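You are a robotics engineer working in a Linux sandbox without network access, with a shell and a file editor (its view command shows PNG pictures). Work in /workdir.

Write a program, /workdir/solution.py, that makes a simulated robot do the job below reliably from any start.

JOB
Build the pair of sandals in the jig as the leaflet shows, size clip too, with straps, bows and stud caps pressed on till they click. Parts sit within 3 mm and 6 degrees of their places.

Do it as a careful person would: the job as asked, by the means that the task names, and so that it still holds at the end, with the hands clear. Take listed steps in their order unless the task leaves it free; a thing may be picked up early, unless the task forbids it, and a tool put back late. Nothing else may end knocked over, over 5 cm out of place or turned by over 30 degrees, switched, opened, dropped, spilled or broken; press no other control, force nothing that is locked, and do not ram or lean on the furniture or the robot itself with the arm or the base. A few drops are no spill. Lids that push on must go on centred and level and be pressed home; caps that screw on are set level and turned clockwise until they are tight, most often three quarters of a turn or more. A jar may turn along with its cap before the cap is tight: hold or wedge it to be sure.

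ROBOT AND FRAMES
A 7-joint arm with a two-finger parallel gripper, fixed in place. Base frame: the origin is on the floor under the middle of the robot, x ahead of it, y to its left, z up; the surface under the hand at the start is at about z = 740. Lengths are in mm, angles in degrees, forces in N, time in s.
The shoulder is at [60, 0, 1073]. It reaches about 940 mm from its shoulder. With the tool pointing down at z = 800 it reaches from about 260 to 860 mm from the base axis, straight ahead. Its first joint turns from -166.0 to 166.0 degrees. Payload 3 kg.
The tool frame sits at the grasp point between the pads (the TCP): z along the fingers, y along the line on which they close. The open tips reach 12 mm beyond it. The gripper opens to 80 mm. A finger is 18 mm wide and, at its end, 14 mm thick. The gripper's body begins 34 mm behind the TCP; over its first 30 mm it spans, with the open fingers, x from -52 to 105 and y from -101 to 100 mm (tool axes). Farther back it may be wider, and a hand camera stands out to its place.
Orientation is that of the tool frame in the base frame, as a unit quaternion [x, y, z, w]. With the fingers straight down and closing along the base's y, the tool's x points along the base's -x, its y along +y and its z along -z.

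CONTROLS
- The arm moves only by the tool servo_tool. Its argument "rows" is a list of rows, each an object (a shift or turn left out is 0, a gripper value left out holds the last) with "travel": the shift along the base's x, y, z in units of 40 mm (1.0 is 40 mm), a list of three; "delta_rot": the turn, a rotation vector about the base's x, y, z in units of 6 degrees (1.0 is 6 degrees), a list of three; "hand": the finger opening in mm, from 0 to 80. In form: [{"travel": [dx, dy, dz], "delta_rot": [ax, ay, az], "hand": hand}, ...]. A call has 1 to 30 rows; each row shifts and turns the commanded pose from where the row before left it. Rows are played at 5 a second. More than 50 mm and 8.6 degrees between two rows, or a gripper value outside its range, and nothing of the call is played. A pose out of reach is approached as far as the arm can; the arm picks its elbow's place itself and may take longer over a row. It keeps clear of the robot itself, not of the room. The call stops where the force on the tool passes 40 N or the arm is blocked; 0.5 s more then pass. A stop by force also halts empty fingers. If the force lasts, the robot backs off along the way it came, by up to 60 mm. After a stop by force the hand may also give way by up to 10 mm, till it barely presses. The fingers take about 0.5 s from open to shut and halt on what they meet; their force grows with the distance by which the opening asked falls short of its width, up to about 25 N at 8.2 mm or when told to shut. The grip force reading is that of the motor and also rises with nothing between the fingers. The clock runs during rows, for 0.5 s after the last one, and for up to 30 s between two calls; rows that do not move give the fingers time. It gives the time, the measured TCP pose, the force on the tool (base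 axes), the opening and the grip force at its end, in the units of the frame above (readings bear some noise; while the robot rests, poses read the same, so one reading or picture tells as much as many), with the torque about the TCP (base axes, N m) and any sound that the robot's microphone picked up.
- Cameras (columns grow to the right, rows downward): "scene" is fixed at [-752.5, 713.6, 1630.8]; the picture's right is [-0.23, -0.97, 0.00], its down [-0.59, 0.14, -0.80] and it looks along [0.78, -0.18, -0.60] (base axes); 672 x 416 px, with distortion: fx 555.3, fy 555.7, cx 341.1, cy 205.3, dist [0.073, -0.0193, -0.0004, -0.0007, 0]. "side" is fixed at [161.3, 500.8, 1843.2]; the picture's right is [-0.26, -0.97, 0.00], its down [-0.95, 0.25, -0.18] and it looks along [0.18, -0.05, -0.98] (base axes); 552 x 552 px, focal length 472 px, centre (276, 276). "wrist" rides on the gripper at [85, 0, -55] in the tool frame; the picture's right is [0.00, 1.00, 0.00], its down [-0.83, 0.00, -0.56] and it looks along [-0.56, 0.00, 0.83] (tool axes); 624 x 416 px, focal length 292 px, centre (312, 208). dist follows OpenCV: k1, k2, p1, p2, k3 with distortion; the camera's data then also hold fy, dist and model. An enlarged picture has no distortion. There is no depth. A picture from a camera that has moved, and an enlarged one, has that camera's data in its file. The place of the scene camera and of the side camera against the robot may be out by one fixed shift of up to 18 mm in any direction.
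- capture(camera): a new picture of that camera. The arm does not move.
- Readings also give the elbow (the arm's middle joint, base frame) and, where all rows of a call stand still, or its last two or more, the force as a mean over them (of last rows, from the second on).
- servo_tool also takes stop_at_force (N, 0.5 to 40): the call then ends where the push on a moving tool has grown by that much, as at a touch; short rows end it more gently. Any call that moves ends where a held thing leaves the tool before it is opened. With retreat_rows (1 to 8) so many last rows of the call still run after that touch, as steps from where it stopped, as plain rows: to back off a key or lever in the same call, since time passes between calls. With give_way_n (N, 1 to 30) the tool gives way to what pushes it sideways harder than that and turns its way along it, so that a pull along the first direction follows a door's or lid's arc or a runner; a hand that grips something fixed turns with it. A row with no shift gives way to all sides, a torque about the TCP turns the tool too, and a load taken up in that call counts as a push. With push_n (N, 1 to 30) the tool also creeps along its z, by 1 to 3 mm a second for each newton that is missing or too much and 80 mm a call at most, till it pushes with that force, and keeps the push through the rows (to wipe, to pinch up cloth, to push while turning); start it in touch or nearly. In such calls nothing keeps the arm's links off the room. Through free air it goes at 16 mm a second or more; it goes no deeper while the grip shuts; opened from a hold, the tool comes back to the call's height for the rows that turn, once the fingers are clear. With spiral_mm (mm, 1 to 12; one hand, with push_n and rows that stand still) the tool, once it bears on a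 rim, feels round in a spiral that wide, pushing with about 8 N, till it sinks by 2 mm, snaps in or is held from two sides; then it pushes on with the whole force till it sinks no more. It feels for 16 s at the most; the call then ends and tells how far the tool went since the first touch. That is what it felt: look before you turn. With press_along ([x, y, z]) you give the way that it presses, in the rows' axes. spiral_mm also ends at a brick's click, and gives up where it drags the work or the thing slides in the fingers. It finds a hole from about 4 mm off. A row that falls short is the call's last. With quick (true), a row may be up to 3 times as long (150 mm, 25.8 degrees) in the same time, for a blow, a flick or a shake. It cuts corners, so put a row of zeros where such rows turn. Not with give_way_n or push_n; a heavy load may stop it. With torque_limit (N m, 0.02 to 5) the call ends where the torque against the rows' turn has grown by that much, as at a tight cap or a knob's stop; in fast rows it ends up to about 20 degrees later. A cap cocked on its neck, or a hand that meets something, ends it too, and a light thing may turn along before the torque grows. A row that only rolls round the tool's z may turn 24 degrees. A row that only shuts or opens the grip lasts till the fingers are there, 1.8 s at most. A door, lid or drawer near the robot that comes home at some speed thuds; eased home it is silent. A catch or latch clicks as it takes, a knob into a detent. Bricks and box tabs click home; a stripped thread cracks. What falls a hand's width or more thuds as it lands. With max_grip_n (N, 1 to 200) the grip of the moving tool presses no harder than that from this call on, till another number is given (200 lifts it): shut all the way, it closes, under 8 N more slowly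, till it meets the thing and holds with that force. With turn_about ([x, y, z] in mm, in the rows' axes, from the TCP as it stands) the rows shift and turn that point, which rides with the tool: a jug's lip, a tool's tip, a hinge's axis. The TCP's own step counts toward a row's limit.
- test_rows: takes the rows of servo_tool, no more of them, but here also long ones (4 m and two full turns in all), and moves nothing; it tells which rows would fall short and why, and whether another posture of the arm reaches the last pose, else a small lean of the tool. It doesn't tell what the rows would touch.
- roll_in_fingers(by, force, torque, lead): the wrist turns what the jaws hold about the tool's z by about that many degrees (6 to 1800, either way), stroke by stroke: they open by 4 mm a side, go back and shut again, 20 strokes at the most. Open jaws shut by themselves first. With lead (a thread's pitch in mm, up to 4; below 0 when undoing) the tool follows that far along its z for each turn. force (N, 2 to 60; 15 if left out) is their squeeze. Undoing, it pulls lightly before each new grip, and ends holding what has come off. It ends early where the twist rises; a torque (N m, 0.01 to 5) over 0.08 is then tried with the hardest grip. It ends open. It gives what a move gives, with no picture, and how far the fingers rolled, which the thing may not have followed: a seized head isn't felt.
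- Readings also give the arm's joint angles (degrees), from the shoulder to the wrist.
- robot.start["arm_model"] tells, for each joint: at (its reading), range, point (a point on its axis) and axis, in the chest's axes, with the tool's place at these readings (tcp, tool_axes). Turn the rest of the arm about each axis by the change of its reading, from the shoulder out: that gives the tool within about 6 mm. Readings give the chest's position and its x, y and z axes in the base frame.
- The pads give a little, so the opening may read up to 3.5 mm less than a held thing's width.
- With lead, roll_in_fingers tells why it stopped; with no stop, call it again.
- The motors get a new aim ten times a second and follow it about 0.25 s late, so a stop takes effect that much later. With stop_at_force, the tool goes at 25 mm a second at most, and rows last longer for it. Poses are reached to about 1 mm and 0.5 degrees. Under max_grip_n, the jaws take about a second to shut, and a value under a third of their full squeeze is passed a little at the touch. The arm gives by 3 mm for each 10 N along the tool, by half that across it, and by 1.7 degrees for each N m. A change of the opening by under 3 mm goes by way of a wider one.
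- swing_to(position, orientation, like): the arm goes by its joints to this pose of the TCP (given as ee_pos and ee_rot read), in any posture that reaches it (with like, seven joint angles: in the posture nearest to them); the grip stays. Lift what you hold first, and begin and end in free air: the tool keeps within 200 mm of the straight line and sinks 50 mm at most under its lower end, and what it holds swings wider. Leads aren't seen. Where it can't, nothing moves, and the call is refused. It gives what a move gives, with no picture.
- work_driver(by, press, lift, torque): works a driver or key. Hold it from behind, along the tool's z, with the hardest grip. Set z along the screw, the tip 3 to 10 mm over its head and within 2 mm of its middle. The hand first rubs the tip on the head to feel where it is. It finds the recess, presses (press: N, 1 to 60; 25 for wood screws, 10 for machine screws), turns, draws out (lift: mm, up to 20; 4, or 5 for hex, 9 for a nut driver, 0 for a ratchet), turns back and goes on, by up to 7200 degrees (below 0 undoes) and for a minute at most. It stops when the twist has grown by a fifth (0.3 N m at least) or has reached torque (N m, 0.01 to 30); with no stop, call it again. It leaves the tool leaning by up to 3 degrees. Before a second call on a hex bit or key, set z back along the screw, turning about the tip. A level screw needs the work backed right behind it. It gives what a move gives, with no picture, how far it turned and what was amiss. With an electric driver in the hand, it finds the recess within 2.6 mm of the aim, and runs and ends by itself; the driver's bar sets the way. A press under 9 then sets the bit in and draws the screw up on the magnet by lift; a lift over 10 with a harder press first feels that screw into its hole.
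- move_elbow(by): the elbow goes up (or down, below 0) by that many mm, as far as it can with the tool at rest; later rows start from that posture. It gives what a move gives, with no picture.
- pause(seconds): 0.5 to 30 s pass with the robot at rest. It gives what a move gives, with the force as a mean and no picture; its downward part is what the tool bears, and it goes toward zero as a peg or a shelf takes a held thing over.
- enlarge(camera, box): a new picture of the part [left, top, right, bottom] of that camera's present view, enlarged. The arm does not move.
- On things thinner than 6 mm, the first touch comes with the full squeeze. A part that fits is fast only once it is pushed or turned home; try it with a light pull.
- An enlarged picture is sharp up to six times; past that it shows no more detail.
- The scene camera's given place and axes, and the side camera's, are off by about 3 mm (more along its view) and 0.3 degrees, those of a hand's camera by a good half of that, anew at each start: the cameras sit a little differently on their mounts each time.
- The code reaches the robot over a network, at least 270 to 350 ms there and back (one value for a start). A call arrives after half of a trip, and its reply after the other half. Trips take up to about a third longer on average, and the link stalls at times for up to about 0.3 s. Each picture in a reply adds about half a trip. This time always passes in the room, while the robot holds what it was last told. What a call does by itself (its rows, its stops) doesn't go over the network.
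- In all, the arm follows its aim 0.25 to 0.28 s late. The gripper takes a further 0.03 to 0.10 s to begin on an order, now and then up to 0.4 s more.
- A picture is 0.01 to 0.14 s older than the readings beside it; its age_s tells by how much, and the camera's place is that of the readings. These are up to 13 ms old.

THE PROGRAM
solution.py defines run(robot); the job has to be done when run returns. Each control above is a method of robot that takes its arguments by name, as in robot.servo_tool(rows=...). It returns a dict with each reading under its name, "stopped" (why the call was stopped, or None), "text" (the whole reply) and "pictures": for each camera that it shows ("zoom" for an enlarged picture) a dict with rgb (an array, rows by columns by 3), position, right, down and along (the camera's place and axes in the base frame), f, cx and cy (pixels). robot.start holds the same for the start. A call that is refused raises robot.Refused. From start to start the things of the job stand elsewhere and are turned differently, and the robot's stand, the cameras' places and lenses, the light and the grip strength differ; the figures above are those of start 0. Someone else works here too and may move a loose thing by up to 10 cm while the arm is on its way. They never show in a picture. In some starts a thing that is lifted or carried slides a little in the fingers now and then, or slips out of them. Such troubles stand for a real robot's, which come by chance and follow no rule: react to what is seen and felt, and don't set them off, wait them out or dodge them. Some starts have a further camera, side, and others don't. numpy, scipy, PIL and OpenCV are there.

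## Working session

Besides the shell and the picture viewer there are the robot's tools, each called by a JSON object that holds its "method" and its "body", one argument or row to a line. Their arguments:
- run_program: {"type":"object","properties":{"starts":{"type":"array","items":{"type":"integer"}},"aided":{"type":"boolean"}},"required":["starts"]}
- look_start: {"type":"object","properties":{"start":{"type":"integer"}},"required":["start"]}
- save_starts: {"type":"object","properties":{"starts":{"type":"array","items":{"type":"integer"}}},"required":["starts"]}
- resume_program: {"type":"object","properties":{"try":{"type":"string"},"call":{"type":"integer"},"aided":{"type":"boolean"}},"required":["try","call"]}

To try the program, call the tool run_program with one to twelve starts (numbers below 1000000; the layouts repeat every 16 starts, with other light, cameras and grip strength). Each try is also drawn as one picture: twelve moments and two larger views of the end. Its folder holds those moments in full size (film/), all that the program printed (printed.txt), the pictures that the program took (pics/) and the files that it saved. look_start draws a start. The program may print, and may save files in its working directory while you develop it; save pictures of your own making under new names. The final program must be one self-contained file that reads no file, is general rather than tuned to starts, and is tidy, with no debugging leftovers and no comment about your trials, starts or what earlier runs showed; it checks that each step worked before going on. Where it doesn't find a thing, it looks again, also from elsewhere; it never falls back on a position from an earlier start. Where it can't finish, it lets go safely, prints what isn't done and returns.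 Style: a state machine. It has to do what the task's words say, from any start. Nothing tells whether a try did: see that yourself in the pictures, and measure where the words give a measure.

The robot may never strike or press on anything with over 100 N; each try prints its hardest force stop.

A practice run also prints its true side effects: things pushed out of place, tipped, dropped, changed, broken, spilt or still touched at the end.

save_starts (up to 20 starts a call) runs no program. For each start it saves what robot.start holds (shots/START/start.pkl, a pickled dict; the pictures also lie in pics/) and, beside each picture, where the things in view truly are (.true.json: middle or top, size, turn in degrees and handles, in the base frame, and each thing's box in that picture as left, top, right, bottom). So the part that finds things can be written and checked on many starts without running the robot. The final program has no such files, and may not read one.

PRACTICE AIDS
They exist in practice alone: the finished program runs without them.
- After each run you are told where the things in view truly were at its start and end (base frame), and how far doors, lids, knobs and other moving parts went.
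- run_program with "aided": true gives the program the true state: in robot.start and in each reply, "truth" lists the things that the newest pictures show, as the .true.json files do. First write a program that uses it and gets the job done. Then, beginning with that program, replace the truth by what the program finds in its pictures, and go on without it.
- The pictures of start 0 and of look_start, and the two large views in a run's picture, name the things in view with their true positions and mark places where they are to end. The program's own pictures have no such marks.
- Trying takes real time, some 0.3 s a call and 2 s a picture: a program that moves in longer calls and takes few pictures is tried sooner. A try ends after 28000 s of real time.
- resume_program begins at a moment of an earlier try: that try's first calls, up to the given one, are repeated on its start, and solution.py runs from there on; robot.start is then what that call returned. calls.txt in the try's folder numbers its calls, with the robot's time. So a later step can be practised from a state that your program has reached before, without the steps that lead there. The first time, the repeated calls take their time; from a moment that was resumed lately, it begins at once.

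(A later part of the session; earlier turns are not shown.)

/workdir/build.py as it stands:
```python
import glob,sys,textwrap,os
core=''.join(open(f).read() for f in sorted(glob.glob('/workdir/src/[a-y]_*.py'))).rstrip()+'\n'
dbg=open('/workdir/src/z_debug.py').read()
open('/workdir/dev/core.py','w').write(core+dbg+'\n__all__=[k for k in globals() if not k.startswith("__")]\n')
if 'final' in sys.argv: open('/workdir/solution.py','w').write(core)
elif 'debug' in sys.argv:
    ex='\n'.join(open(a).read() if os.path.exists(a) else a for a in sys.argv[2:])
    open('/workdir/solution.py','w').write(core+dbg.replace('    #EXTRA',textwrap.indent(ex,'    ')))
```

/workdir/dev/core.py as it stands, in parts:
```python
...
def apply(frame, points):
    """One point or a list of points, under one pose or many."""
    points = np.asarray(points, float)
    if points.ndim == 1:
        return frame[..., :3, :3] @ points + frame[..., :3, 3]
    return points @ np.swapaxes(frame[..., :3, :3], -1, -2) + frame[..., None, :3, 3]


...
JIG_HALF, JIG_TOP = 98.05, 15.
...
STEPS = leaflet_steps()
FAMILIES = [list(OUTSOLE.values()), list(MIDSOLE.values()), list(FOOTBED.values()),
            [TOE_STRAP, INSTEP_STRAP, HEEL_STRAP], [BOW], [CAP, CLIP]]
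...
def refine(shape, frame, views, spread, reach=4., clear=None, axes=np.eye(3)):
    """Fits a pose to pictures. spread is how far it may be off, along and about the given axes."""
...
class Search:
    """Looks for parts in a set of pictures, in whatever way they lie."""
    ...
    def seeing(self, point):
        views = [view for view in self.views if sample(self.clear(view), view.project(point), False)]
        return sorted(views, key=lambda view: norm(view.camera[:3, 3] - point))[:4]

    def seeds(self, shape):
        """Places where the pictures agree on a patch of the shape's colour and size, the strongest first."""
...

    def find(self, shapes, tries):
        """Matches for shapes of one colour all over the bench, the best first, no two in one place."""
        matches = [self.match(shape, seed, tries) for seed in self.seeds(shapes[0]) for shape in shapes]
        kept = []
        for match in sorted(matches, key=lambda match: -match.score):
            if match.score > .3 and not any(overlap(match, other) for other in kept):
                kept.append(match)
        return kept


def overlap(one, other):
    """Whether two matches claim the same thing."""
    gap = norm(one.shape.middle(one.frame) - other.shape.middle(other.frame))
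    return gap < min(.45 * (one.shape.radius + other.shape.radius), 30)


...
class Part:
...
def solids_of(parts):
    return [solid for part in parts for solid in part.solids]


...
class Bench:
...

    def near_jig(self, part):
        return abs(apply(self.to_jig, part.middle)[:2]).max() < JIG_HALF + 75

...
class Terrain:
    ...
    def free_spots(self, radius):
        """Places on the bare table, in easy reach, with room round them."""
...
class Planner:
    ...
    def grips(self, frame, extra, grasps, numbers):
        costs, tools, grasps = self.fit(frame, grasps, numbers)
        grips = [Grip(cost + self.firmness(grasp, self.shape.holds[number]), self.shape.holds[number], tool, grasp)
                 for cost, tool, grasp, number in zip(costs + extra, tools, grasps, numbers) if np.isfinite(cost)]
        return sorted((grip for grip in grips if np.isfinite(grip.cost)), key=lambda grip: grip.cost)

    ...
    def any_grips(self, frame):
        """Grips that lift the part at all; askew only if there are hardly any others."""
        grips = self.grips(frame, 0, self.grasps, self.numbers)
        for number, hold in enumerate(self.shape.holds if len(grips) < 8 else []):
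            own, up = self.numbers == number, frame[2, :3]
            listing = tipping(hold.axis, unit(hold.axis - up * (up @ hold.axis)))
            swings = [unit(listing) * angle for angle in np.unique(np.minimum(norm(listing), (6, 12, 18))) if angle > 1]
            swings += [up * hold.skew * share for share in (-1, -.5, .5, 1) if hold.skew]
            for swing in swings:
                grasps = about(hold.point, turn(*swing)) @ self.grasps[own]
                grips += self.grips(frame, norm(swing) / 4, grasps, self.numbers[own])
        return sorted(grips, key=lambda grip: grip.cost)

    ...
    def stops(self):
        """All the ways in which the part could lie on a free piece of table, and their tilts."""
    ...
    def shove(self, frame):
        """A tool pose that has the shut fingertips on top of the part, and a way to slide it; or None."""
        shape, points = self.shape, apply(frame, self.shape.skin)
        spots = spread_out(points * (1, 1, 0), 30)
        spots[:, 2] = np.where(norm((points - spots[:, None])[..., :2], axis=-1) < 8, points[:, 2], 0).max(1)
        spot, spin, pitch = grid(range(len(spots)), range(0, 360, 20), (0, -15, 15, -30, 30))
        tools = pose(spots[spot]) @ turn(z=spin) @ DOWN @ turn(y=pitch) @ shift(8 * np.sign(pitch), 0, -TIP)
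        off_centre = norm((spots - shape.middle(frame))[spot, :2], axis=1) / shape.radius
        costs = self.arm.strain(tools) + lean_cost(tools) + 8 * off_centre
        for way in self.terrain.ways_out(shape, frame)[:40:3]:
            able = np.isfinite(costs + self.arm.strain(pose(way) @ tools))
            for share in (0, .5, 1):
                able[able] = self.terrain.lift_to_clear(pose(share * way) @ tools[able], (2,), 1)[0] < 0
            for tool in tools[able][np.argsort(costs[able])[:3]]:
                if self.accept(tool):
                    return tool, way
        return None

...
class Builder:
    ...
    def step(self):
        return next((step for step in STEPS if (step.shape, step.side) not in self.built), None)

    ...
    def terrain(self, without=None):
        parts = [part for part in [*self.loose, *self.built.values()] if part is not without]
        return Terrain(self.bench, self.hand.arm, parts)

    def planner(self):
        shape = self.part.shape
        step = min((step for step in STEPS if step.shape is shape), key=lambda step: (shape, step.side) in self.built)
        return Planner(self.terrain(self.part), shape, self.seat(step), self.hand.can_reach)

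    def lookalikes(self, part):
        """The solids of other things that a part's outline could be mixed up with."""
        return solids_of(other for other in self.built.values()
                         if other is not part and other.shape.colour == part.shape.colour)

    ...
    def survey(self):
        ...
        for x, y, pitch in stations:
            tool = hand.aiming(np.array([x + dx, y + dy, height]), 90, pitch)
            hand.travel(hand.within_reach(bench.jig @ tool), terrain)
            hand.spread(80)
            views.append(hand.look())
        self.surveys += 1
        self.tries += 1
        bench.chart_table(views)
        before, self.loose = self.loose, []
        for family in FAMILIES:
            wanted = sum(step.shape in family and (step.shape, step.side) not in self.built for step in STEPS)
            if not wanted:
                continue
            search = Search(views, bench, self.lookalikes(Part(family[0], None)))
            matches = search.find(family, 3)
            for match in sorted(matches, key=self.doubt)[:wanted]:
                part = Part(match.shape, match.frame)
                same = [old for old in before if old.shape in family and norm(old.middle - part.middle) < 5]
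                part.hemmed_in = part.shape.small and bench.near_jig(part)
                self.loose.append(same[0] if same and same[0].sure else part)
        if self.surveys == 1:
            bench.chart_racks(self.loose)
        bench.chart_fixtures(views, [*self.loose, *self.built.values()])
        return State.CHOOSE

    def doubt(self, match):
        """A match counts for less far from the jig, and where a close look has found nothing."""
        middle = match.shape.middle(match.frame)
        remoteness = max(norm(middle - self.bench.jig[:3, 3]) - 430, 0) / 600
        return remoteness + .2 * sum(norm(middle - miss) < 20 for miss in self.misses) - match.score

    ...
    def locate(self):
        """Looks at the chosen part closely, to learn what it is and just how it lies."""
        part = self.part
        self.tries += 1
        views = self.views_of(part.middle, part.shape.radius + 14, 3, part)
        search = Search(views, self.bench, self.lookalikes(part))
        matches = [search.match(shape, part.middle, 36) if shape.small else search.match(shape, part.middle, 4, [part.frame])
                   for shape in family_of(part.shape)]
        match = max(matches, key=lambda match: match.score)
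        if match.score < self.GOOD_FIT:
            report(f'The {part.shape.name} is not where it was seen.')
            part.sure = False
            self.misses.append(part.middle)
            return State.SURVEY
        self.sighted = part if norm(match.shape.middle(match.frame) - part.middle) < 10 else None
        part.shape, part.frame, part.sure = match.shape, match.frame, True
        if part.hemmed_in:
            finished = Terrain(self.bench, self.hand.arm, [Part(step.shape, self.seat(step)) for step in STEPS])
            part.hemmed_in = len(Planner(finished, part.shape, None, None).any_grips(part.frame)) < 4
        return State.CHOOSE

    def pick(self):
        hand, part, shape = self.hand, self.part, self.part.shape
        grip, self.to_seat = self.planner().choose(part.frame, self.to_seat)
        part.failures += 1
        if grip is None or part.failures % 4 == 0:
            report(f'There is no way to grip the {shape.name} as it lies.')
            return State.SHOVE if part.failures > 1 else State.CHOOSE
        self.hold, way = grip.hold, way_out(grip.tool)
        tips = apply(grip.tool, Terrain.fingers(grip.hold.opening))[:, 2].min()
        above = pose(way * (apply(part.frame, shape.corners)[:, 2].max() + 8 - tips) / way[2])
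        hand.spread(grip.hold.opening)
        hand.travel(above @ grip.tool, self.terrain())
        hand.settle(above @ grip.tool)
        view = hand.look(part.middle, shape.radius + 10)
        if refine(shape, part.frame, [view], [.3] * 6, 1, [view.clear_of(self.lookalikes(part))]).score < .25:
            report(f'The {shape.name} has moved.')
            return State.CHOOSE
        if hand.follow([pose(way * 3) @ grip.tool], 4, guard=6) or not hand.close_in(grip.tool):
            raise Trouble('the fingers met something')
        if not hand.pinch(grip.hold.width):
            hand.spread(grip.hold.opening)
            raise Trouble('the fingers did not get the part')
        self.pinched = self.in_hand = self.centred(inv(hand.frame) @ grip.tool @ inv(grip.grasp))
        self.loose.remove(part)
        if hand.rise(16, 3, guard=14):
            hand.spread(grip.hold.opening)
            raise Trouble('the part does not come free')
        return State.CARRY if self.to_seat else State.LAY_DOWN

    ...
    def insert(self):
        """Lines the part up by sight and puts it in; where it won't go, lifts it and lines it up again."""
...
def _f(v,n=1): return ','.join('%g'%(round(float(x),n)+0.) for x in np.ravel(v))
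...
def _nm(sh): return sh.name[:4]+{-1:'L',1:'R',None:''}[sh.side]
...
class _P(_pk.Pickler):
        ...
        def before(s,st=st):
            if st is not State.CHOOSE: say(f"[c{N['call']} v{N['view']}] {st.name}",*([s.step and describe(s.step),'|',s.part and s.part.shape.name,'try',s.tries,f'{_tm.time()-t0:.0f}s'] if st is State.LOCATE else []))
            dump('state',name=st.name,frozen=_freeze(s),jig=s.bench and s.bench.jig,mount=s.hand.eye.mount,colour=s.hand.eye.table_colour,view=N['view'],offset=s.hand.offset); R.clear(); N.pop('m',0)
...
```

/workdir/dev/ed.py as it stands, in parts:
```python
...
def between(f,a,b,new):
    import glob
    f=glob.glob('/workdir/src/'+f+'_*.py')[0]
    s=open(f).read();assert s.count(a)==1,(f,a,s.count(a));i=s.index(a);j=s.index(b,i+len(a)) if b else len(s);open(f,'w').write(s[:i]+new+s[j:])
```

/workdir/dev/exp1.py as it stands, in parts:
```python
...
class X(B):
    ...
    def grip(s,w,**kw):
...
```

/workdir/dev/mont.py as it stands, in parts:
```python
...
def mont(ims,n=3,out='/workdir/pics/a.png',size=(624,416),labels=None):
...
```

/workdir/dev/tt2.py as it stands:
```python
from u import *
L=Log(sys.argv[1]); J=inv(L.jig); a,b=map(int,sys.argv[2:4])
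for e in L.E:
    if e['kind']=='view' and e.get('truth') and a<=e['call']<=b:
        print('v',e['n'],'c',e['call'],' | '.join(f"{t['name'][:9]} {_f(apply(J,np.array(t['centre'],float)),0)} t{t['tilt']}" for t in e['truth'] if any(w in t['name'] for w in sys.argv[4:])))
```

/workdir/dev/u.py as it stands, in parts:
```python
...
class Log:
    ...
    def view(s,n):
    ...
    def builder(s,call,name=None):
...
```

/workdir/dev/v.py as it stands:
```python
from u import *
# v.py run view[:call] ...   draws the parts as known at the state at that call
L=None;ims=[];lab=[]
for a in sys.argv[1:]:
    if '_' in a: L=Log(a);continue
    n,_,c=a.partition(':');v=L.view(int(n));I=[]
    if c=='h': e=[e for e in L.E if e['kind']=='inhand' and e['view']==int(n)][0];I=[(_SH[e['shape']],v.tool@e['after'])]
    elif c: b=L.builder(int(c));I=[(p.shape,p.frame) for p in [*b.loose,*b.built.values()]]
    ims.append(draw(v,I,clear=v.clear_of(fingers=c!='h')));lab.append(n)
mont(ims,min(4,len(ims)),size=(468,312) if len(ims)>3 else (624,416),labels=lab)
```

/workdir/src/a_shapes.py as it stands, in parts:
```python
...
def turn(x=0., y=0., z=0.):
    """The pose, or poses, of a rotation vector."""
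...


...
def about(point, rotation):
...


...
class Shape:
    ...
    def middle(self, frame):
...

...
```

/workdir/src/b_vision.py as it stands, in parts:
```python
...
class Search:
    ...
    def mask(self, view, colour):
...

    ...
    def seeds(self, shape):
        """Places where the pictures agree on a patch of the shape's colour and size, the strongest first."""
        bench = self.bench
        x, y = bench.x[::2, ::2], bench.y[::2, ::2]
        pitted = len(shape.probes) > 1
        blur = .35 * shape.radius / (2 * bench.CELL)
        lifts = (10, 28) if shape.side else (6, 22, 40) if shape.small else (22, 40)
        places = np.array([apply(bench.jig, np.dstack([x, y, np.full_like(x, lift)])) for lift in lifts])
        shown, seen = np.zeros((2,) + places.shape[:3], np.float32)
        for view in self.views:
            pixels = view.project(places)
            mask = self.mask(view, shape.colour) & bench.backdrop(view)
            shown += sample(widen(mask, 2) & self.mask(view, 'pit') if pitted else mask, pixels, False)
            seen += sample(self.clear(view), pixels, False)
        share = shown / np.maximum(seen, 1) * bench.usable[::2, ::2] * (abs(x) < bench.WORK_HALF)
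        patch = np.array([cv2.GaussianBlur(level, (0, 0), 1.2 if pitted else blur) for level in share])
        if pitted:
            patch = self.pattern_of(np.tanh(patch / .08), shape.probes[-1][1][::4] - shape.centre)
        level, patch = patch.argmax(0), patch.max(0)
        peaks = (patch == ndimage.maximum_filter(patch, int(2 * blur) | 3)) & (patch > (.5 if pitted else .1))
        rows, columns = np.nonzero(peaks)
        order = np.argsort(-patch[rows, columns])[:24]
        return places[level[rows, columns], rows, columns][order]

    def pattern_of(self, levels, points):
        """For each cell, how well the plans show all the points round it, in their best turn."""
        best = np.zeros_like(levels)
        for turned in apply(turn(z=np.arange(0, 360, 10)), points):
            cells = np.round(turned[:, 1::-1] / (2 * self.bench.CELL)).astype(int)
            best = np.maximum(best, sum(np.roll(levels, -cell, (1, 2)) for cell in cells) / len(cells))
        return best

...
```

View /workdir/pics/a.png

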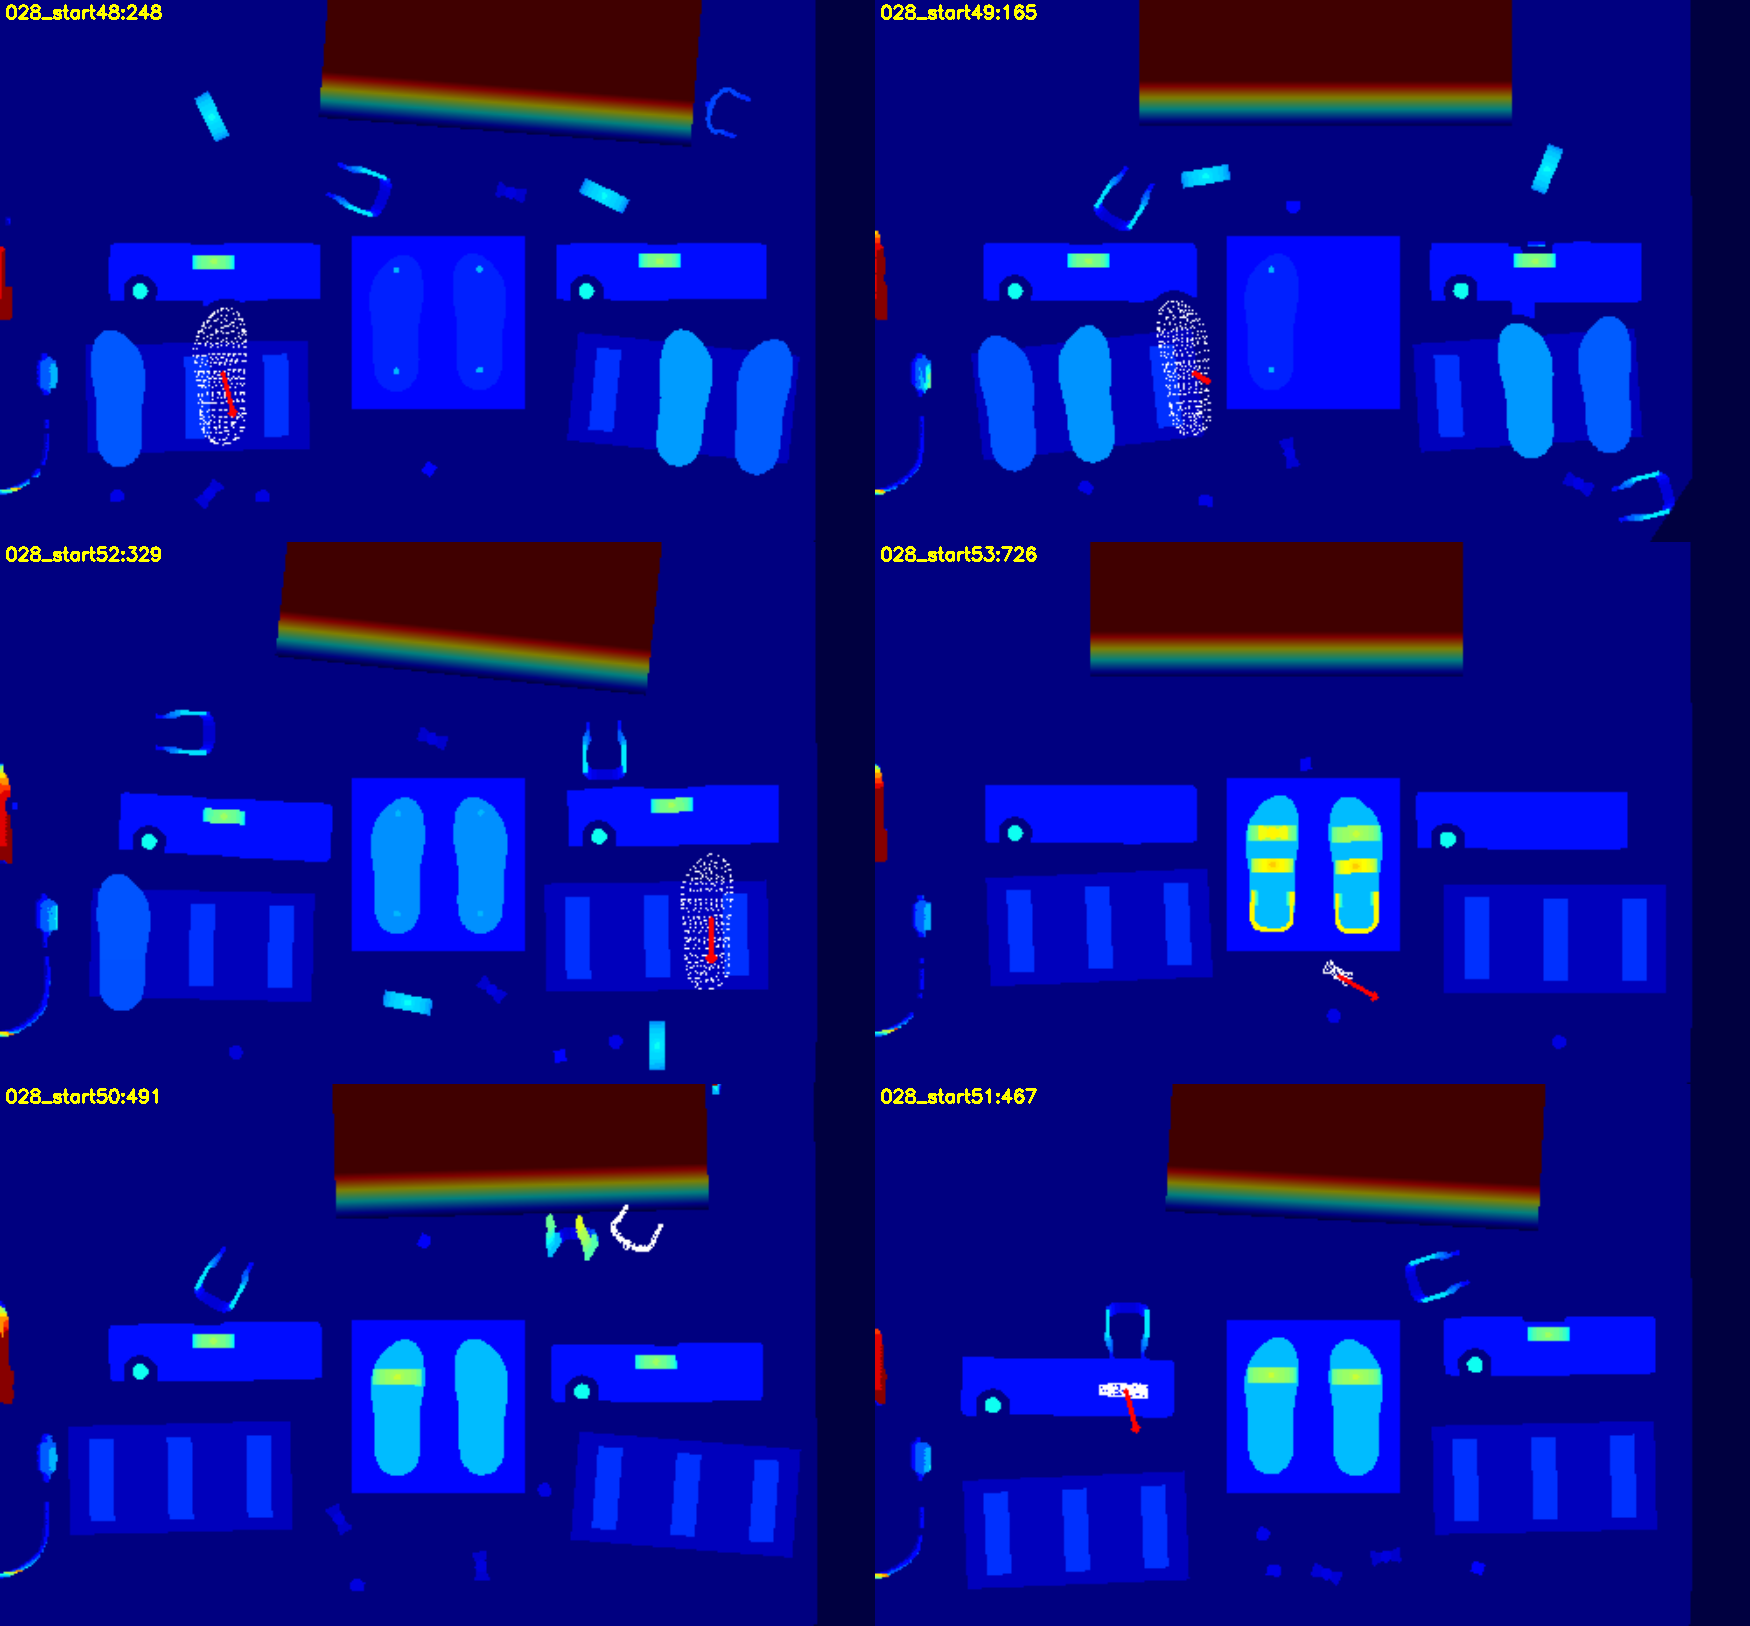

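```bash
cd /workdir && cat > /tmp/e2.py <<'EOF'
import sys; sys.path.insert(0,'dev'); from ed import *
sub('c','''                grasps = about(hold.point, turn(*swing)) @ self.grasps[own]
                grips += self.grips(frame, norm(swing) / 4, grasps, self.numbers[own])
''','''                askew = about(hold.point, turn(*swing))
                found = self.grips(frame, norm(swing) / 4, askew @ self.grasps[own], self.numbers[own])
                grips += [grip._replace(grasp=inv(askew) @ grip.grasp) for grip in found]
''')
sub('c','(0, -15, 15, -30, 30))','range(-48, 49, 12))')
EOF
python3 /tmp/e2.py && python3 build.py && cd dev && python3 t_re.py 028_start52:329 028_start50:491 028_start50:380; python3 tt2.py 028_start50 380 520 heel toe | awk 'NR%12==0' | cut -c1-200; sed -n 92,127p ../runs/028_start50/out.txt | cut -c1-220; python3 v.py 028_start50 174 175 176
```

```text
028_start50:491 11s 17 14 
  heel(-245,145,8)t49 toe (225,201,11)t102 inst(248,51,33) inst(-257,75,34) heel(152,203,34)t121 bow(49,-183,6) bow(-113,-129,5) stud(-16,189,7)t90 stud(-92,-204,4)t90 stud(121,-96,5) 
   CHOOSE toe  236,219.3,15.3/160.3,78,169.6 any 0 [] direct 0 lay inf 0s shove None 0s
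028_start52:329 14s 17 14 
  footR(-361,-90,22) footL(309,-65,18)t15 heel(-291,151,7)t49 heel(190,131,8)t49 toe (250,-207,23) toe (-35,-158,22) inst(-245,55,34) inst(267,68,35) bow(61,-143,6) bow(-7,144,5) size(139,-219,8) stud(202,-203,6) stud(-232,-215,5) 
   CHOOSE footL 308.8,-62.1,15.3/0.8,0,-14.7 any 39 20 (0.9, 44, np.float64(3.5)) direct 0 lay inf 0s shove ('313,-62,36', '0,0,-1', '0,-48,0') 1s
The toe strap is not where it was seen.
028_start50:380 11s 17 14 
  heel(-245,145,8)t49 inst(248,51,34) inst(-257,74,34) heel(152,214,24)t90 toe (44,62,30)t81 bow(-113,-129,5) bow(49,-183,6) stud(-16,189,6)t90 stud(-92,-204,4)t90 stud(121,-96,5) 
   SURVEY toe  36.6,41.5,26.4/-147.8,75.6,-51.4 any 0 [] direct 0 lay inf 0s shove ('52,73,53', '0,0,-1', '12,46,0') 0s
v 120 c 405 heel stra -244,144,8 t49 | toe strap -46,34,44 t0 | heel stra 164,171,8 t49 | toe strap 226,200,11 t102
v 132 c 429 heel stra -244,144,8 t49 | toe strap -46,34,44 t0 | heel stra 164,171,8 t49 | toe strap 226,200,11 t102
v 144 c 453 heel stra -244,144,8 t49 | toe strap -46,34,44 t0 | heel stra 164,171,8 t49 | toe strap 226,200,11 t102
v 156 c 477 heel stra -244,144,8 t49 | toe strap -46,34,44 t0 | heel stra 164,171,8 t49 | toe strap 226,200,11 t102
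v 168 c 501 heel stra -244,144,8 t49 | toe strap -46,34,44 t0 | heel stra 164,171,8 t49 | toe strap 226,200,11 t102
[c357 v104] LOCATE right toe strap | toe strap try 0 484s
  -> toe  257,161.4,-1.1/159,0.1,-0.1  toe :0.80 inst:0.24 heel:0.14 
[c363 v107] PICK
  grip cost 14 spin 90 pad 3,6 lean 35 strain 8 VIA 1s
[c374 v108] LAY_DOWN
!! DROP at row 5
!! lay_down: the part slipped from the fingers
[c379 v109] RECOVER
[c380 v109] SURVEY
  heel(-245,145,8)t49 inst(248,51,34) inst(-257,74,34) heel(152,214,24)t90 toe (44,62,30)t80 bow(-113,-129,5) bow(49,-183,6) stud(-16,189,6)t90 stud(-92,-204,4)t90 stud(121,-96,5) 
[c401 v119] LOCATE right toe strap | toe strap try 2 555s
!! The toe strap is not where it was seen.
  -> toe  36.5,41.7,26/-148.9,74.9,-50.1  toe :0.15 inst:0.16 heel:0.03 TRUTH d=-84,44.2,13.6 yaw 135.0 tilt 0
[c407 v122] SURVEY
  heel(-245,145,8)t49 inst(248,51,34) inst(-257,75,34) heel(153,212,26)t79 heel(-78,47,23)t86 bow(49,-183,6) bow(-113,-129,5) stud(-16,188,7)t90 stud(-92,-205,5) stud(121,-96,5) 
[c427 v132] LOCATE right toe strap | heel strap try 4 605s
!! The heel strap is not where it was seen.
  -> heel -80.8,71.7,6.4/-147.9,-85.7,25.4  toe :0.11 inst:0.11 heel:0.13 TRUTH d=-48.8,186.1,-15.7 yaw -74.0 tilt 49
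[c433 v135] SURVEY
  heel(-245,145,8)t49 inst(-257,74,35) inst(248,51,33) inst(170,209,19)t65 bow(48,-183,5) bow(-113,-129,5) stud(-16,188,8)t90 stud(-92,-204,5)t90 stud(121,-96,5) 
[c453 v145] LOCATE right toe strap | instep strap try 6 654s
  -> inst 248.4,51,5.4/-178.9,0,-0.1  toe :0.27 inst:0.61 heel:0.19 
[c459 v148] LOCATE right toe strap | instep strap try 7 668s
!! The instep strap is not where it was seen.
  -> inst 145.4,214.9,6.7/86.7,64.7,-8.2  toe :0.29 inst:0.34 heel:0.27 TRUTH d=-56.4,-166.6,14.8 yaw -45.0 tilt 0
[c465 v151] SURVEY
  heel(-245,145,8)t49 inst(248,51,33) inst(-257,74,35) heel(159,212,28)t90 bow(49,-183,6) bow(-113,-129,5) stud(-16,189,6)t90 stud(-92,-204,4)t90 stud(121,-96,5) 
[c485 v161] LOCATE right toe strap | heel strap try 9 709s
!! The heel strap is not where it was seen.
  -> heel 185.1,197.7,28.2/-178,-0.1,89.9  toe :0.00 inst:0.00 heel:0.00 TRUTH d=-26.3,-31.3,-20.9 yaw 148.0 tilt 49
[c491 v164] SURVEY
  heel(-245,145,8)t49 toe (225,201,11)t102 inst(248,51,33) inst(-257,75,34) heel(152,203,34)t121 bow(49,-183,6) bow(-113,-129,5) stud(-16,189,7)t90 stud(-92,-204,4)t90 stud(121,-96,5) 
[c511 v174] LOCATE right toe strap | toe strap try 11 761s
  -> toe  236,219.3,15.6/161.4,77.4,168.3  toe :0.67 inst:0.23 heel:0.38 
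[c517 v177] PICK
  grip None VIA 0s
```

View /workdir/pics/a.png

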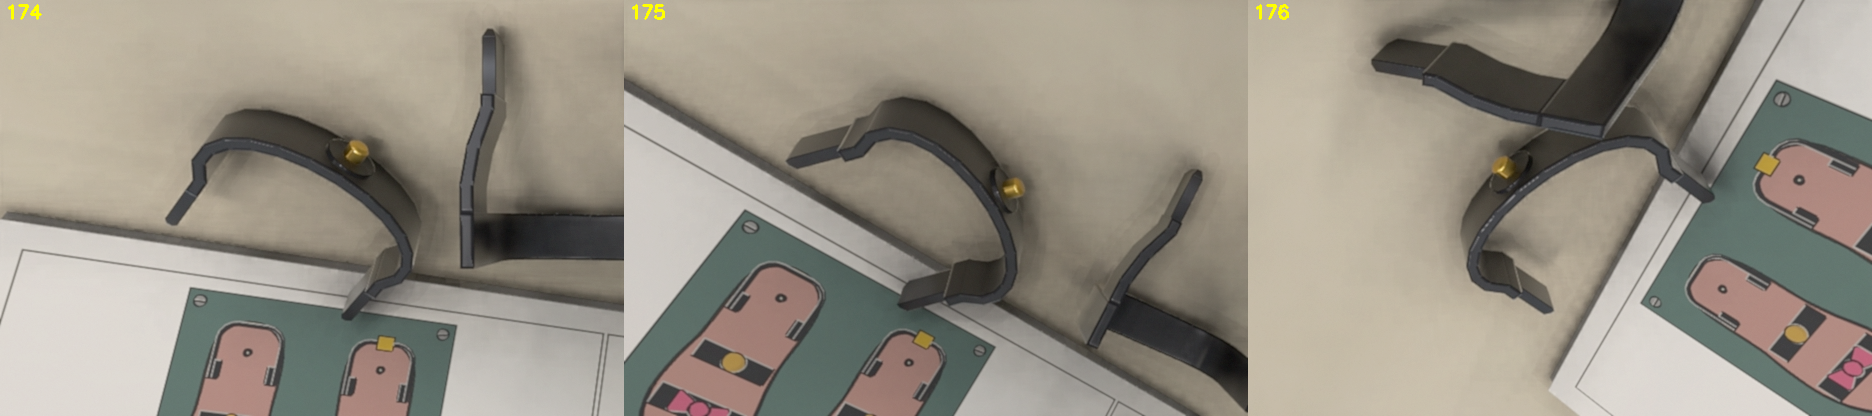

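```bash
cd /workdir && cat > /tmp/e3.py <<'EOF'
import sys; sys.path.insert(0,'dev'); from ed import *
between('b','    def find(self, shapes, tries):','def overlap','''    def confirms(self, part):
        """Whether a part still lies as it did."""
        views = self.seeing(part.middle)
        clear = [self.clear(view) for view in views]
        return bool(views) and refine(part.shape, part.frame, views, [.6] * 6, 1.5, clear).score > .45

    def find(self, shapes, found):
        """Matches for shapes of one colour all over the bench, no two in one place, nor where one was found before."""
        matches = [self.match(shape, seed, 3) for seed in self.seeds(shapes[0]) for shape in shapes]
        kept = []
        for match in sorted(matches, key=lambda match: -match.score):
            if match.score > .3 and not any(overlap(match, other) for other in [*found, *kept]):
                kept.append(match)
        return kept


''')
between('e','''        before, self.loose = self.loose, []
''','        if self.surveys == 1:','''        self.loose = [part for family in FAMILIES for part in self.take_stock(family, views)]
''')
sub('e','''    def doubt(self, match):''','''    def take_stock(self, family, views):
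        """The loose parts of a family: those that still lie as they did, and the best matches for the others."""
        wanted = sum(step.shape in family and (step.shape, step.side) not in self.built for step in STEPS)
        built = self.lookalikes(Part(family[0], None))
        search = Search(views, self.bench, built)
        parts = [part for part in self.loose if part.shape in family and search.confirms(part)]
        if len(parts) < wanted:
            matches = Search(views, self.bench, built + solids_of(parts)).find(family, parts)
            for match in sorted(matches, key=self.doubt)[:wanted - len(parts)]:
                parts.append(Part(match.shape, match.frame, hemmed_in=match.shape.small and self.bench.near_jig(match)))
        return parts

    def doubt(self, match):''')
sub('e','''            part.sure = False
''','''            self.loose.remove(part)
''')
sub('c','''    def near_jig(self, part):
        return abs(apply(self.to_jig, part.middle)[:2]).max() < JIG_HALF + 75''','''    def near_jig(self, thing):
        return abs((self.to_jig @ thing.frame)[:2, 3]).max() < JIG_HALF + 75''')
EOF
python3 /tmp/e3.py && python3 build.py && cd dev && cat > t_cf.py <<'EOF'
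from u import *
import core,collections
# confirm scores of known parts in later surveys
R=[]; r0=core.refine
def rr(*a,**k): m=r0(*a,**k); R.append(m.score); return m
core.refine=rr; D=collections.defaultdict(list)
for r in sys.argv[1:]:
    L=Log(r)
    for e in [e for e in L.states if e['name']=='SURVEY'][1:6]:
        b=L.builder(e['call'],'SURVEY'); V=[L.view(e['view']+i) for i in range(10)]
        T=[t for i in range(10) for t in L.raw[e['view']+i]['truth']]
        for f in FAMILIES:
            S=Search(V,b.bench,b.lookalikes(Part(f[0],None)))
            for p in b.loose:
                if p.shape in f:
                    R.clear(); S.confirms(p); d=min([norm(t['centre']-p.middle) for t in T if any(s.name in t['name'] for s in f)]+[99])
                    D[p.shape.name,bool(d<6),p.sure].append(R[0] if R else -1)
for k in sorted(D): print(k,len(D[k]),np.percentile(D[k],[0,10,50,90,100]))
EOF
python3 t_cf.py 028_start48 028_start49 028_start50 028_start51 028_start52 028_start53; python3 t_re.py 028_start50:380 028_start52:329
```

```text
('bow', True, False) 33 [0.81 0.83 0.88 0.89 0.92]
('bow', True, True) 7 [0.81 0.81 0.82 0.83 0.84]
('footbed', True, False) 19 [0.92 0.92 0.94 0.95 0.96]
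('heel strap', False, False) 5 [-1.   -1.    0.27  0.4   0.44]
('heel strap', True, False) 31 [0.8  0.82 0.9  0.92 0.92]
('heel strap', True, True) 1 [0.84 0.84 0.84 0.84 0.84]
('instep strap', False, False) 2 [-1.   -0.85 -0.25  0.36  0.51]
('instep strap', True, False) 36 [0.71 0.73 0.76 0.81 0.82]
('instep strap', True, True) 1 [0.75 0.75 0.75 0.75 0.75]
('midsole', True, False) 13 [0.71 0.72 0.76 0.79 0.82]
('outsole', True, False) 2 [0.89 0.89 0.89 0.9  0.9 ]
('size clip', True, False) 12 [0.74 0.75 0.78 0.83 0.83]
('size clip', True, True) 2 [0.76 0.77 0.77 0.78 0.78]
('stud cap', False, False) 16 [0.62 0.67 0.76 0.8  0.84]
('stud cap', False, True) 5 [0.65 0.66 0.69 0.73 0.75]
('stud cap', True, False) 24 [0.68 0.7  0.78 0.83 0.85]
('stud cap', True, True) 4 [0.63 0.63 0.65 0.65 0.66]
('toe strap', False, False) 2 [0.34 0.35 0.38 0.4  0.41]
('toe strap', True, False) 25 [0.78 0.83 0.87 0.89 0.9 ]
The stud cap is not where it was seen.
028_start50:380 11s 17 14 
  heel(-245,145,8)t49 inst(248,51,33) inst(-257,75,34) inst(168,162,22)t48 toe (225,200,11)t102 bow(49,-183,5) bow(-113,-129,5) stud(-16,189,7)t90 stud(-92,-204,4)t90 stud(121,-96,5) 
   SURVEY stud -20.6,191.7,7.2/-112.8,89.9,169 any 0 [] direct 0 lay inf 0s shove ('-15,193,29', '0.2,0.5,-0.8', '12,-46,0') 0s
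028_start52:329 13s 17 14 
  footR(-361,-89,22) footL(309,-65,18)t15 heel(-291,151,7)t49 toe (250,-207,23) heel(190,131,8)t49 toe (-35,-158,22) inst(-245,55,34) inst(267,68,35) bow(61,-143,6) bow(-7,144,5) size(139,-219,8) stud(202,-203,6) stud(-232,-214,4) 
   CHOOSE footL 308.8,-62.1,15.3/0.8,0,-14.7 any 38 20 (0.9, 44, np.float64(3.5)) direct 0 lay inf 0s shove ('313,-62,36', '0,0,-1', '0,-48,0') 0s
```

```bash
cd /workdir && sed -i 's/1.5, clear).score > .45/1.5, clear).score > .55/' src/b_vision.py && python3 build.py && sed -n 6p runs/028_start50/out.txt && cd dev && cat > /tmp/t1.py <<'EOF'
import sys; sys.path.insert(0,'/workdir/dev')
from t_re import *
L=Log('028_start50'); b=L.builder(380,'SURVEY'); e=b.e; V=[L.view(e['view']+i) for i in range(10)]; J=b.bench.to_jig
f=FAMILIES[3]; built=b.lookalikes(Part(f[0],None)); S=Search(V,b.bench,built)
P=[p for p in b.loose if p.shape in f]; print([(_nm(p.shape),_f(apply(J,p.middle),0),S.confirms(p)) for p in P])
P=[p for p in P if S.confirms(p)]; S=Search(V,b.bench,built+solids_of(P))
for s in S.seeds(f[0]): print(_f(apply(J,s),0),len(S.seeing(s)),[(f'{m.score:.2f}',_f(apply(J,m.shape.middle(m.frame)),0)) for m in (S.match(x,s,3) for x in f)])
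s=apply(L.jig,(164,171,15)); print([(f'{m.score:.2f}',_f(apply(J,m.shape.middle(m.frame)),0)) for m in (S.match(x,s,3) for x in f)])
ims=[]
for v in S.seeing(s):
    im=v.rgb[...,::-1].copy(); im[S.mask(v,'black')>0]=(0,0,255); im[S.clear(v)==0]//=2; ims.append(im)
mont(ims,2,size=(624,416))
L=Log('028_start52'); b=L.builder(363,'PICK'); Pl=b.planner(); print([_f(apply(b.bench.to_jig,s),0) for s in Pl.terrain.free_spots(80)],len(Pl.stops()[0]))
EOF
python3 /tmp/t1.py
```

```text
  outsR(-205,-79,32) outsL(193,-94,31) midsL(-295,-82,26) midsR(283,-101,25) footR(-385,-84,23) footL(373,-108,22) toe (257,161,21) heel(-245,145,8)t49 toe (-251,-206,23) inst(248,51,34) inst(-257,74,34) heel(163,188,33)t150 bow(49,-183,5) bow(-114,-128,6) stud(-16,188,7)t90 stud(-92,-205,5) stud(122,-95,4)t90 Traceback (most recent call last):
  File "/tmp/t1.py", line 5, in <module>
    P=[p for p in b.loose if p.shape in f]; print([(_nm(p.shape),_f(apply(J,p.middle),0),S.confirms(p)) for p in P])
                                                    ^^^
NameError: name '_nm' is not defined
```

View /workdir/pics/a.png

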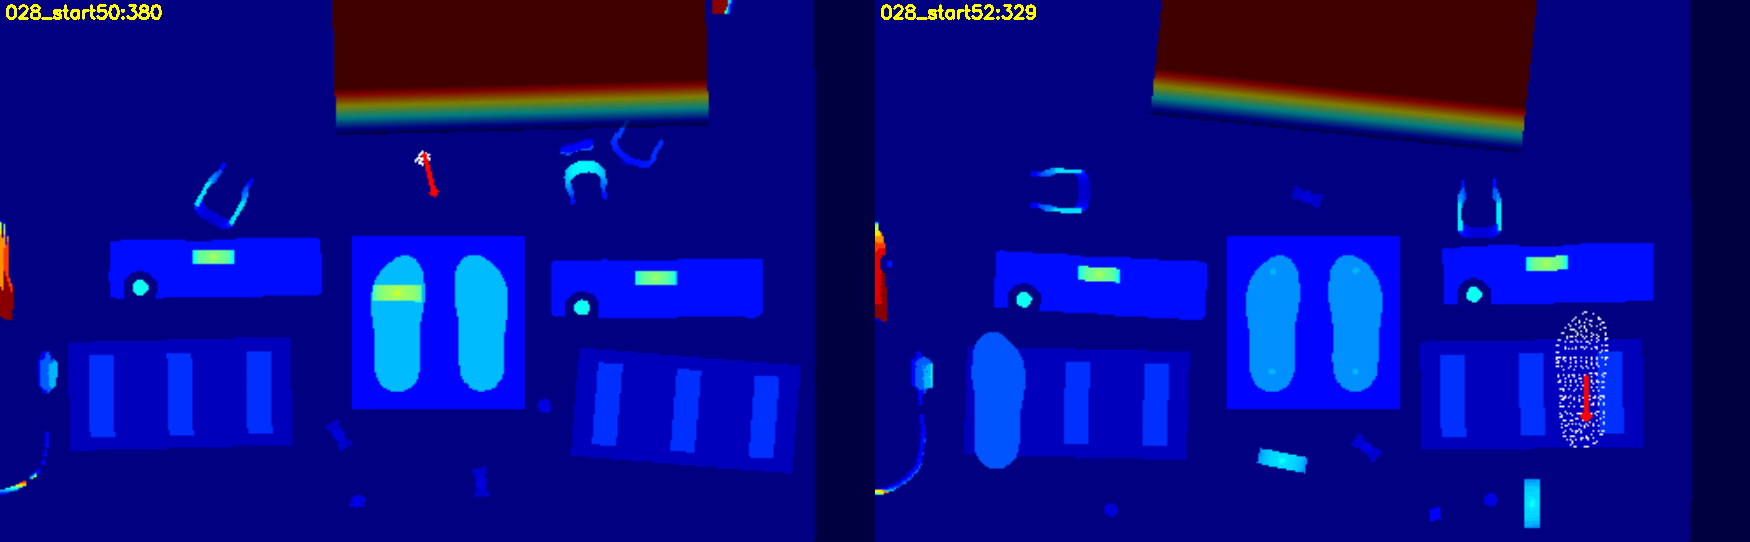

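```bash
cd /workdir/dev && sed -i 's/from t_re import \*/from u import */' /tmp/t1.py && python3 /tmp/t1.py
```

```text
[('heel', '-245,145,8', np.True_), ('inst', '248,51,33', np.True_), ('inst', '-257,75,34', np.True_), ('inst', '168,162,22', np.False_)]
172,172,40 4 [('0.28', '174,199,30'), ('0.42', '172,208,24'), ('0.28', '160,178,31')]
-484,92,22 4 [('0.16', '-502,90,15'), ('0.29', '-482,72,29'), ('0.00', '-120,-701,-715')]
4,20,40 4 [('0.24', '-7,34,36'), ('0.13', '-2,30,44'), ('0.20', '-7,46,38')]
-80,40,22 4 [('0.18', '-76,46,22'), ('0.00', '-131,-690,-712'), ('0.11', '-86,30,34')]
-484,-4,40 3 [('0.00', '-131,-690,-718'), ('0.00', '-131,-690,-712'), ('0.00', '-120,-701,-715')]
-72,-76,40 3 [('0.20', '-68,-88,20'), ('0.00', '-131,-690,-712'), ('0.00', '-120,-701,-715')]
48,-88,22 4 [('0.00', '-131,-690,-718'), ('0.00', '-131,-690,-712'), ('0.00', '-120,-701,-715')]
80,-8,22 4 [('0.00', '-131,-690,-718'), ('0.00', '-131,-690,-712'), ('0.00', '-120,-701,-715')]
80,-36,22 4 [('0.00', '-131,-690,-718'), ('0.00', '-131,-690,-712'), ('0.00', '-120,-701,-715')]
76,48,22 4 [('0.31', '44,62,30'), ('0.00', '-131,-690,-712'), ('0.00', '-120,-701,-715')]
[('0.40', '161,179,19'), ('0.50', '164,163,22'), ('0.89', '163,171,8')]
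['-110,-196,0', '318,-194,0', '-290,-204,0', '36,-200,0', '334,188,0', '-412,-206,0'] 19
```

View /workdir/pics/a.png

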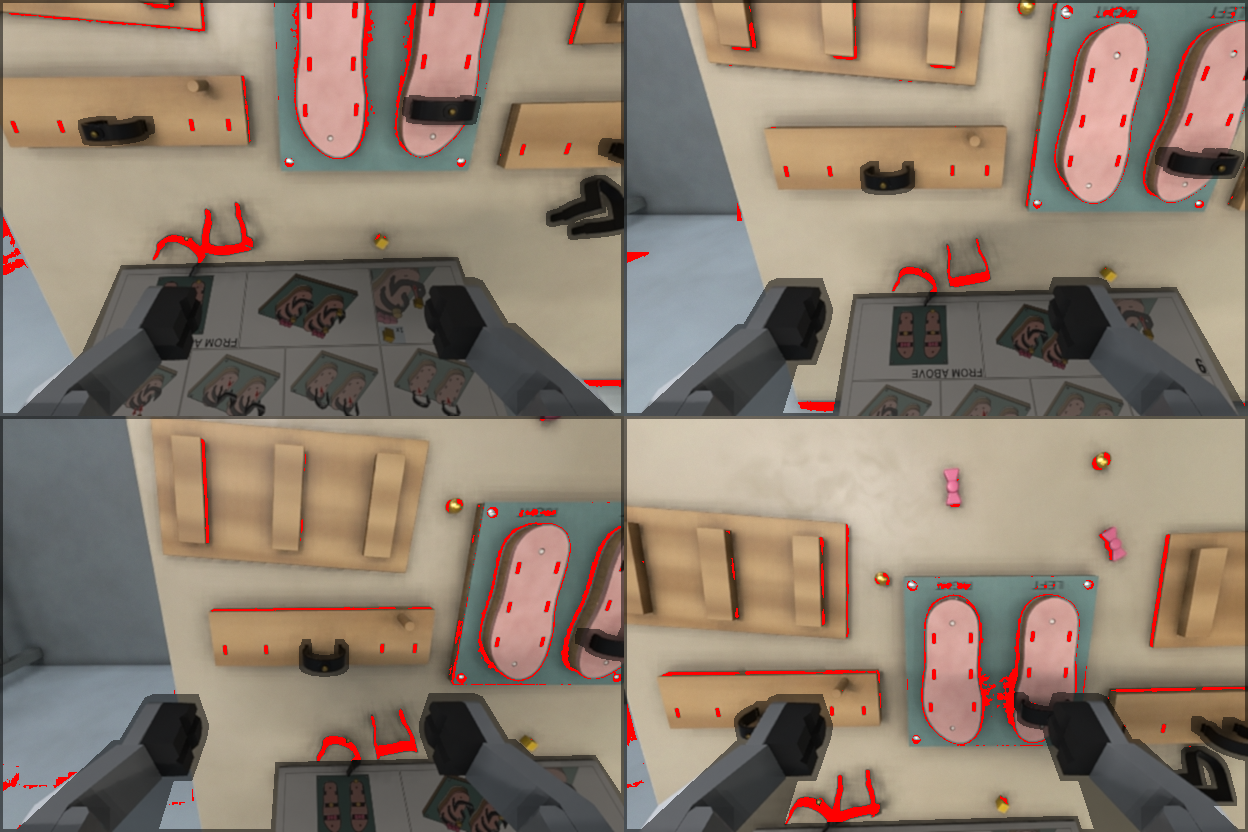

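```bash
cd /workdir && cat > /tmp/e4.py <<'EOF'
import sys; sys.path.insert(0,'dev'); from ed import *
sub('b','lifts = (10, 28) if shape.side else (6, 22, 40) if shape.small else (22, 40)','lifts = (10, 28) if shape.side else (7, 22, 40)')
between('b','        level, patch = patch.argmax(0)','    def pattern_of','''        reach = int(2 * blur) | 3
        peaks = patch == ndimage.maximum_filter(patch, (5 if shape.small or shape.side else 1, reach, reach))
        peaks &= patch > (.5 if pitted else .1)
        return places[peaks][np.argsort(-patch[peaks])[:30]]

''')
between('e','''        if len(parts) < wanted:
''','        return parts\n','''        for most_doubt in (-.6, np.inf):
            search = Search(views, self.bench, built + solids_of(parts))
            matches = sorted(search.find(family, parts), key=self.doubt) if len(parts) < wanted else []
            parts += [Part(match.shape, match.frame, hemmed_in=match.shape.small and self.bench.near_jig(match))
                      for match in matches[:wanted - len(parts)] if self.doubt(match) < most_doubt]
''')
EOF
python3 /tmp/e4.py && python3 build.py && cd dev && python3 t_sv.py $(cd ../runs; ls -d 020_* 023_* 028_* 014_*) 2>&1 | cut -c1-200
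```

```text
014_start10 22s 17 extra stud(21,136,5) LRRLRL
014_start13 24s 17 extra stud(-85,-205,5) LRRLRL
014_start14 23s 17 extra stud(-123,14,6) RLRLRL
014_start15 31s 17 extra stud(324,-196,4) LRLRRL
014_start2 27s 17 MISS heel strap 167,170,8 inst -5,-7,14 extra inst(168,161,23) stud(-92,-204,5) LRRLLR
014_start4 21s 17 extra stud(203,-202,6) LRRLLR
014_start5 19s 17 extra stud(23,-172,5) RLLRRL
014_start6 21s 17 extra stud(196,-224,6) LRLRRL
014_start7 19s 17 extra stud(83,-149,6) RLRLRL
020_start24 21s 17 extra stud(75,155,4) LRRLRL
020_start25 23s 17 extra stud(53,-175,4) LRLRRL
020_start26 24s 17 extra stud(22,136,5) LRLRLR
020_start27 22s 17 extra stud(126,-206,5) LRLRLR
020_start28 20s 17 extra stud(-223,-199,5) LRRLLR
020_start29 23s 17 extra stud(-86,-205,4) LRRLRL
020_start31 22s 17 extra stud(324,-194,6) RLLRRL
020_start39 21s 17 extra stud(83,-149,5) LRRLRL
023_start32 23s 17 MISS heel strap 337,236,8 toe  -169,40,15 extra toe (52,-98,28) stud(-201,-198,5) RLLRRL
023_start34 21s 17 MISS heel strap 165,170,8 inst -4,-8,13 extra inst(168,162,21) stud(-92,-205,5) LRRLLR
023_start35 18s 17 extra stud(-57,-145,5) LRLRRL
023_start38 20s 17 extra stud(195,-224,5) LRRLLR
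023_start43 20s 17 extra stud(127,-207,5) LRLRRL
023_start45 21s 17 extra stud(-86,-206,5) LRLRRL
023_start46 21s 17 extra stud(-123,15,5) LRRLRL
023_start47 19s 17 extra stud(324,-195,6) RLLRRL
028_start48 18s 17 MISS heel strap 339,235,8 inst -17,7,13 extra inst(322,227,21) stud(-201,-198,5) LRLRRL
028_start49 19s 17 extra stud(-123,-204,6) LRRLLR
028_start50 21s 17 MISS heel strap 168,169,8 heel 24,34,19 extra heel(161,211,27) stud(-92,-205,5) RLLRRL
028_start51 18s 17 extra stud(-58,-145,5) LRLRLR
028_start52 22s 17 extra stud(203,-202,6) LRLRRL
028_start53 20s 17 extra stud(24,-172,5) LRRLLR
```

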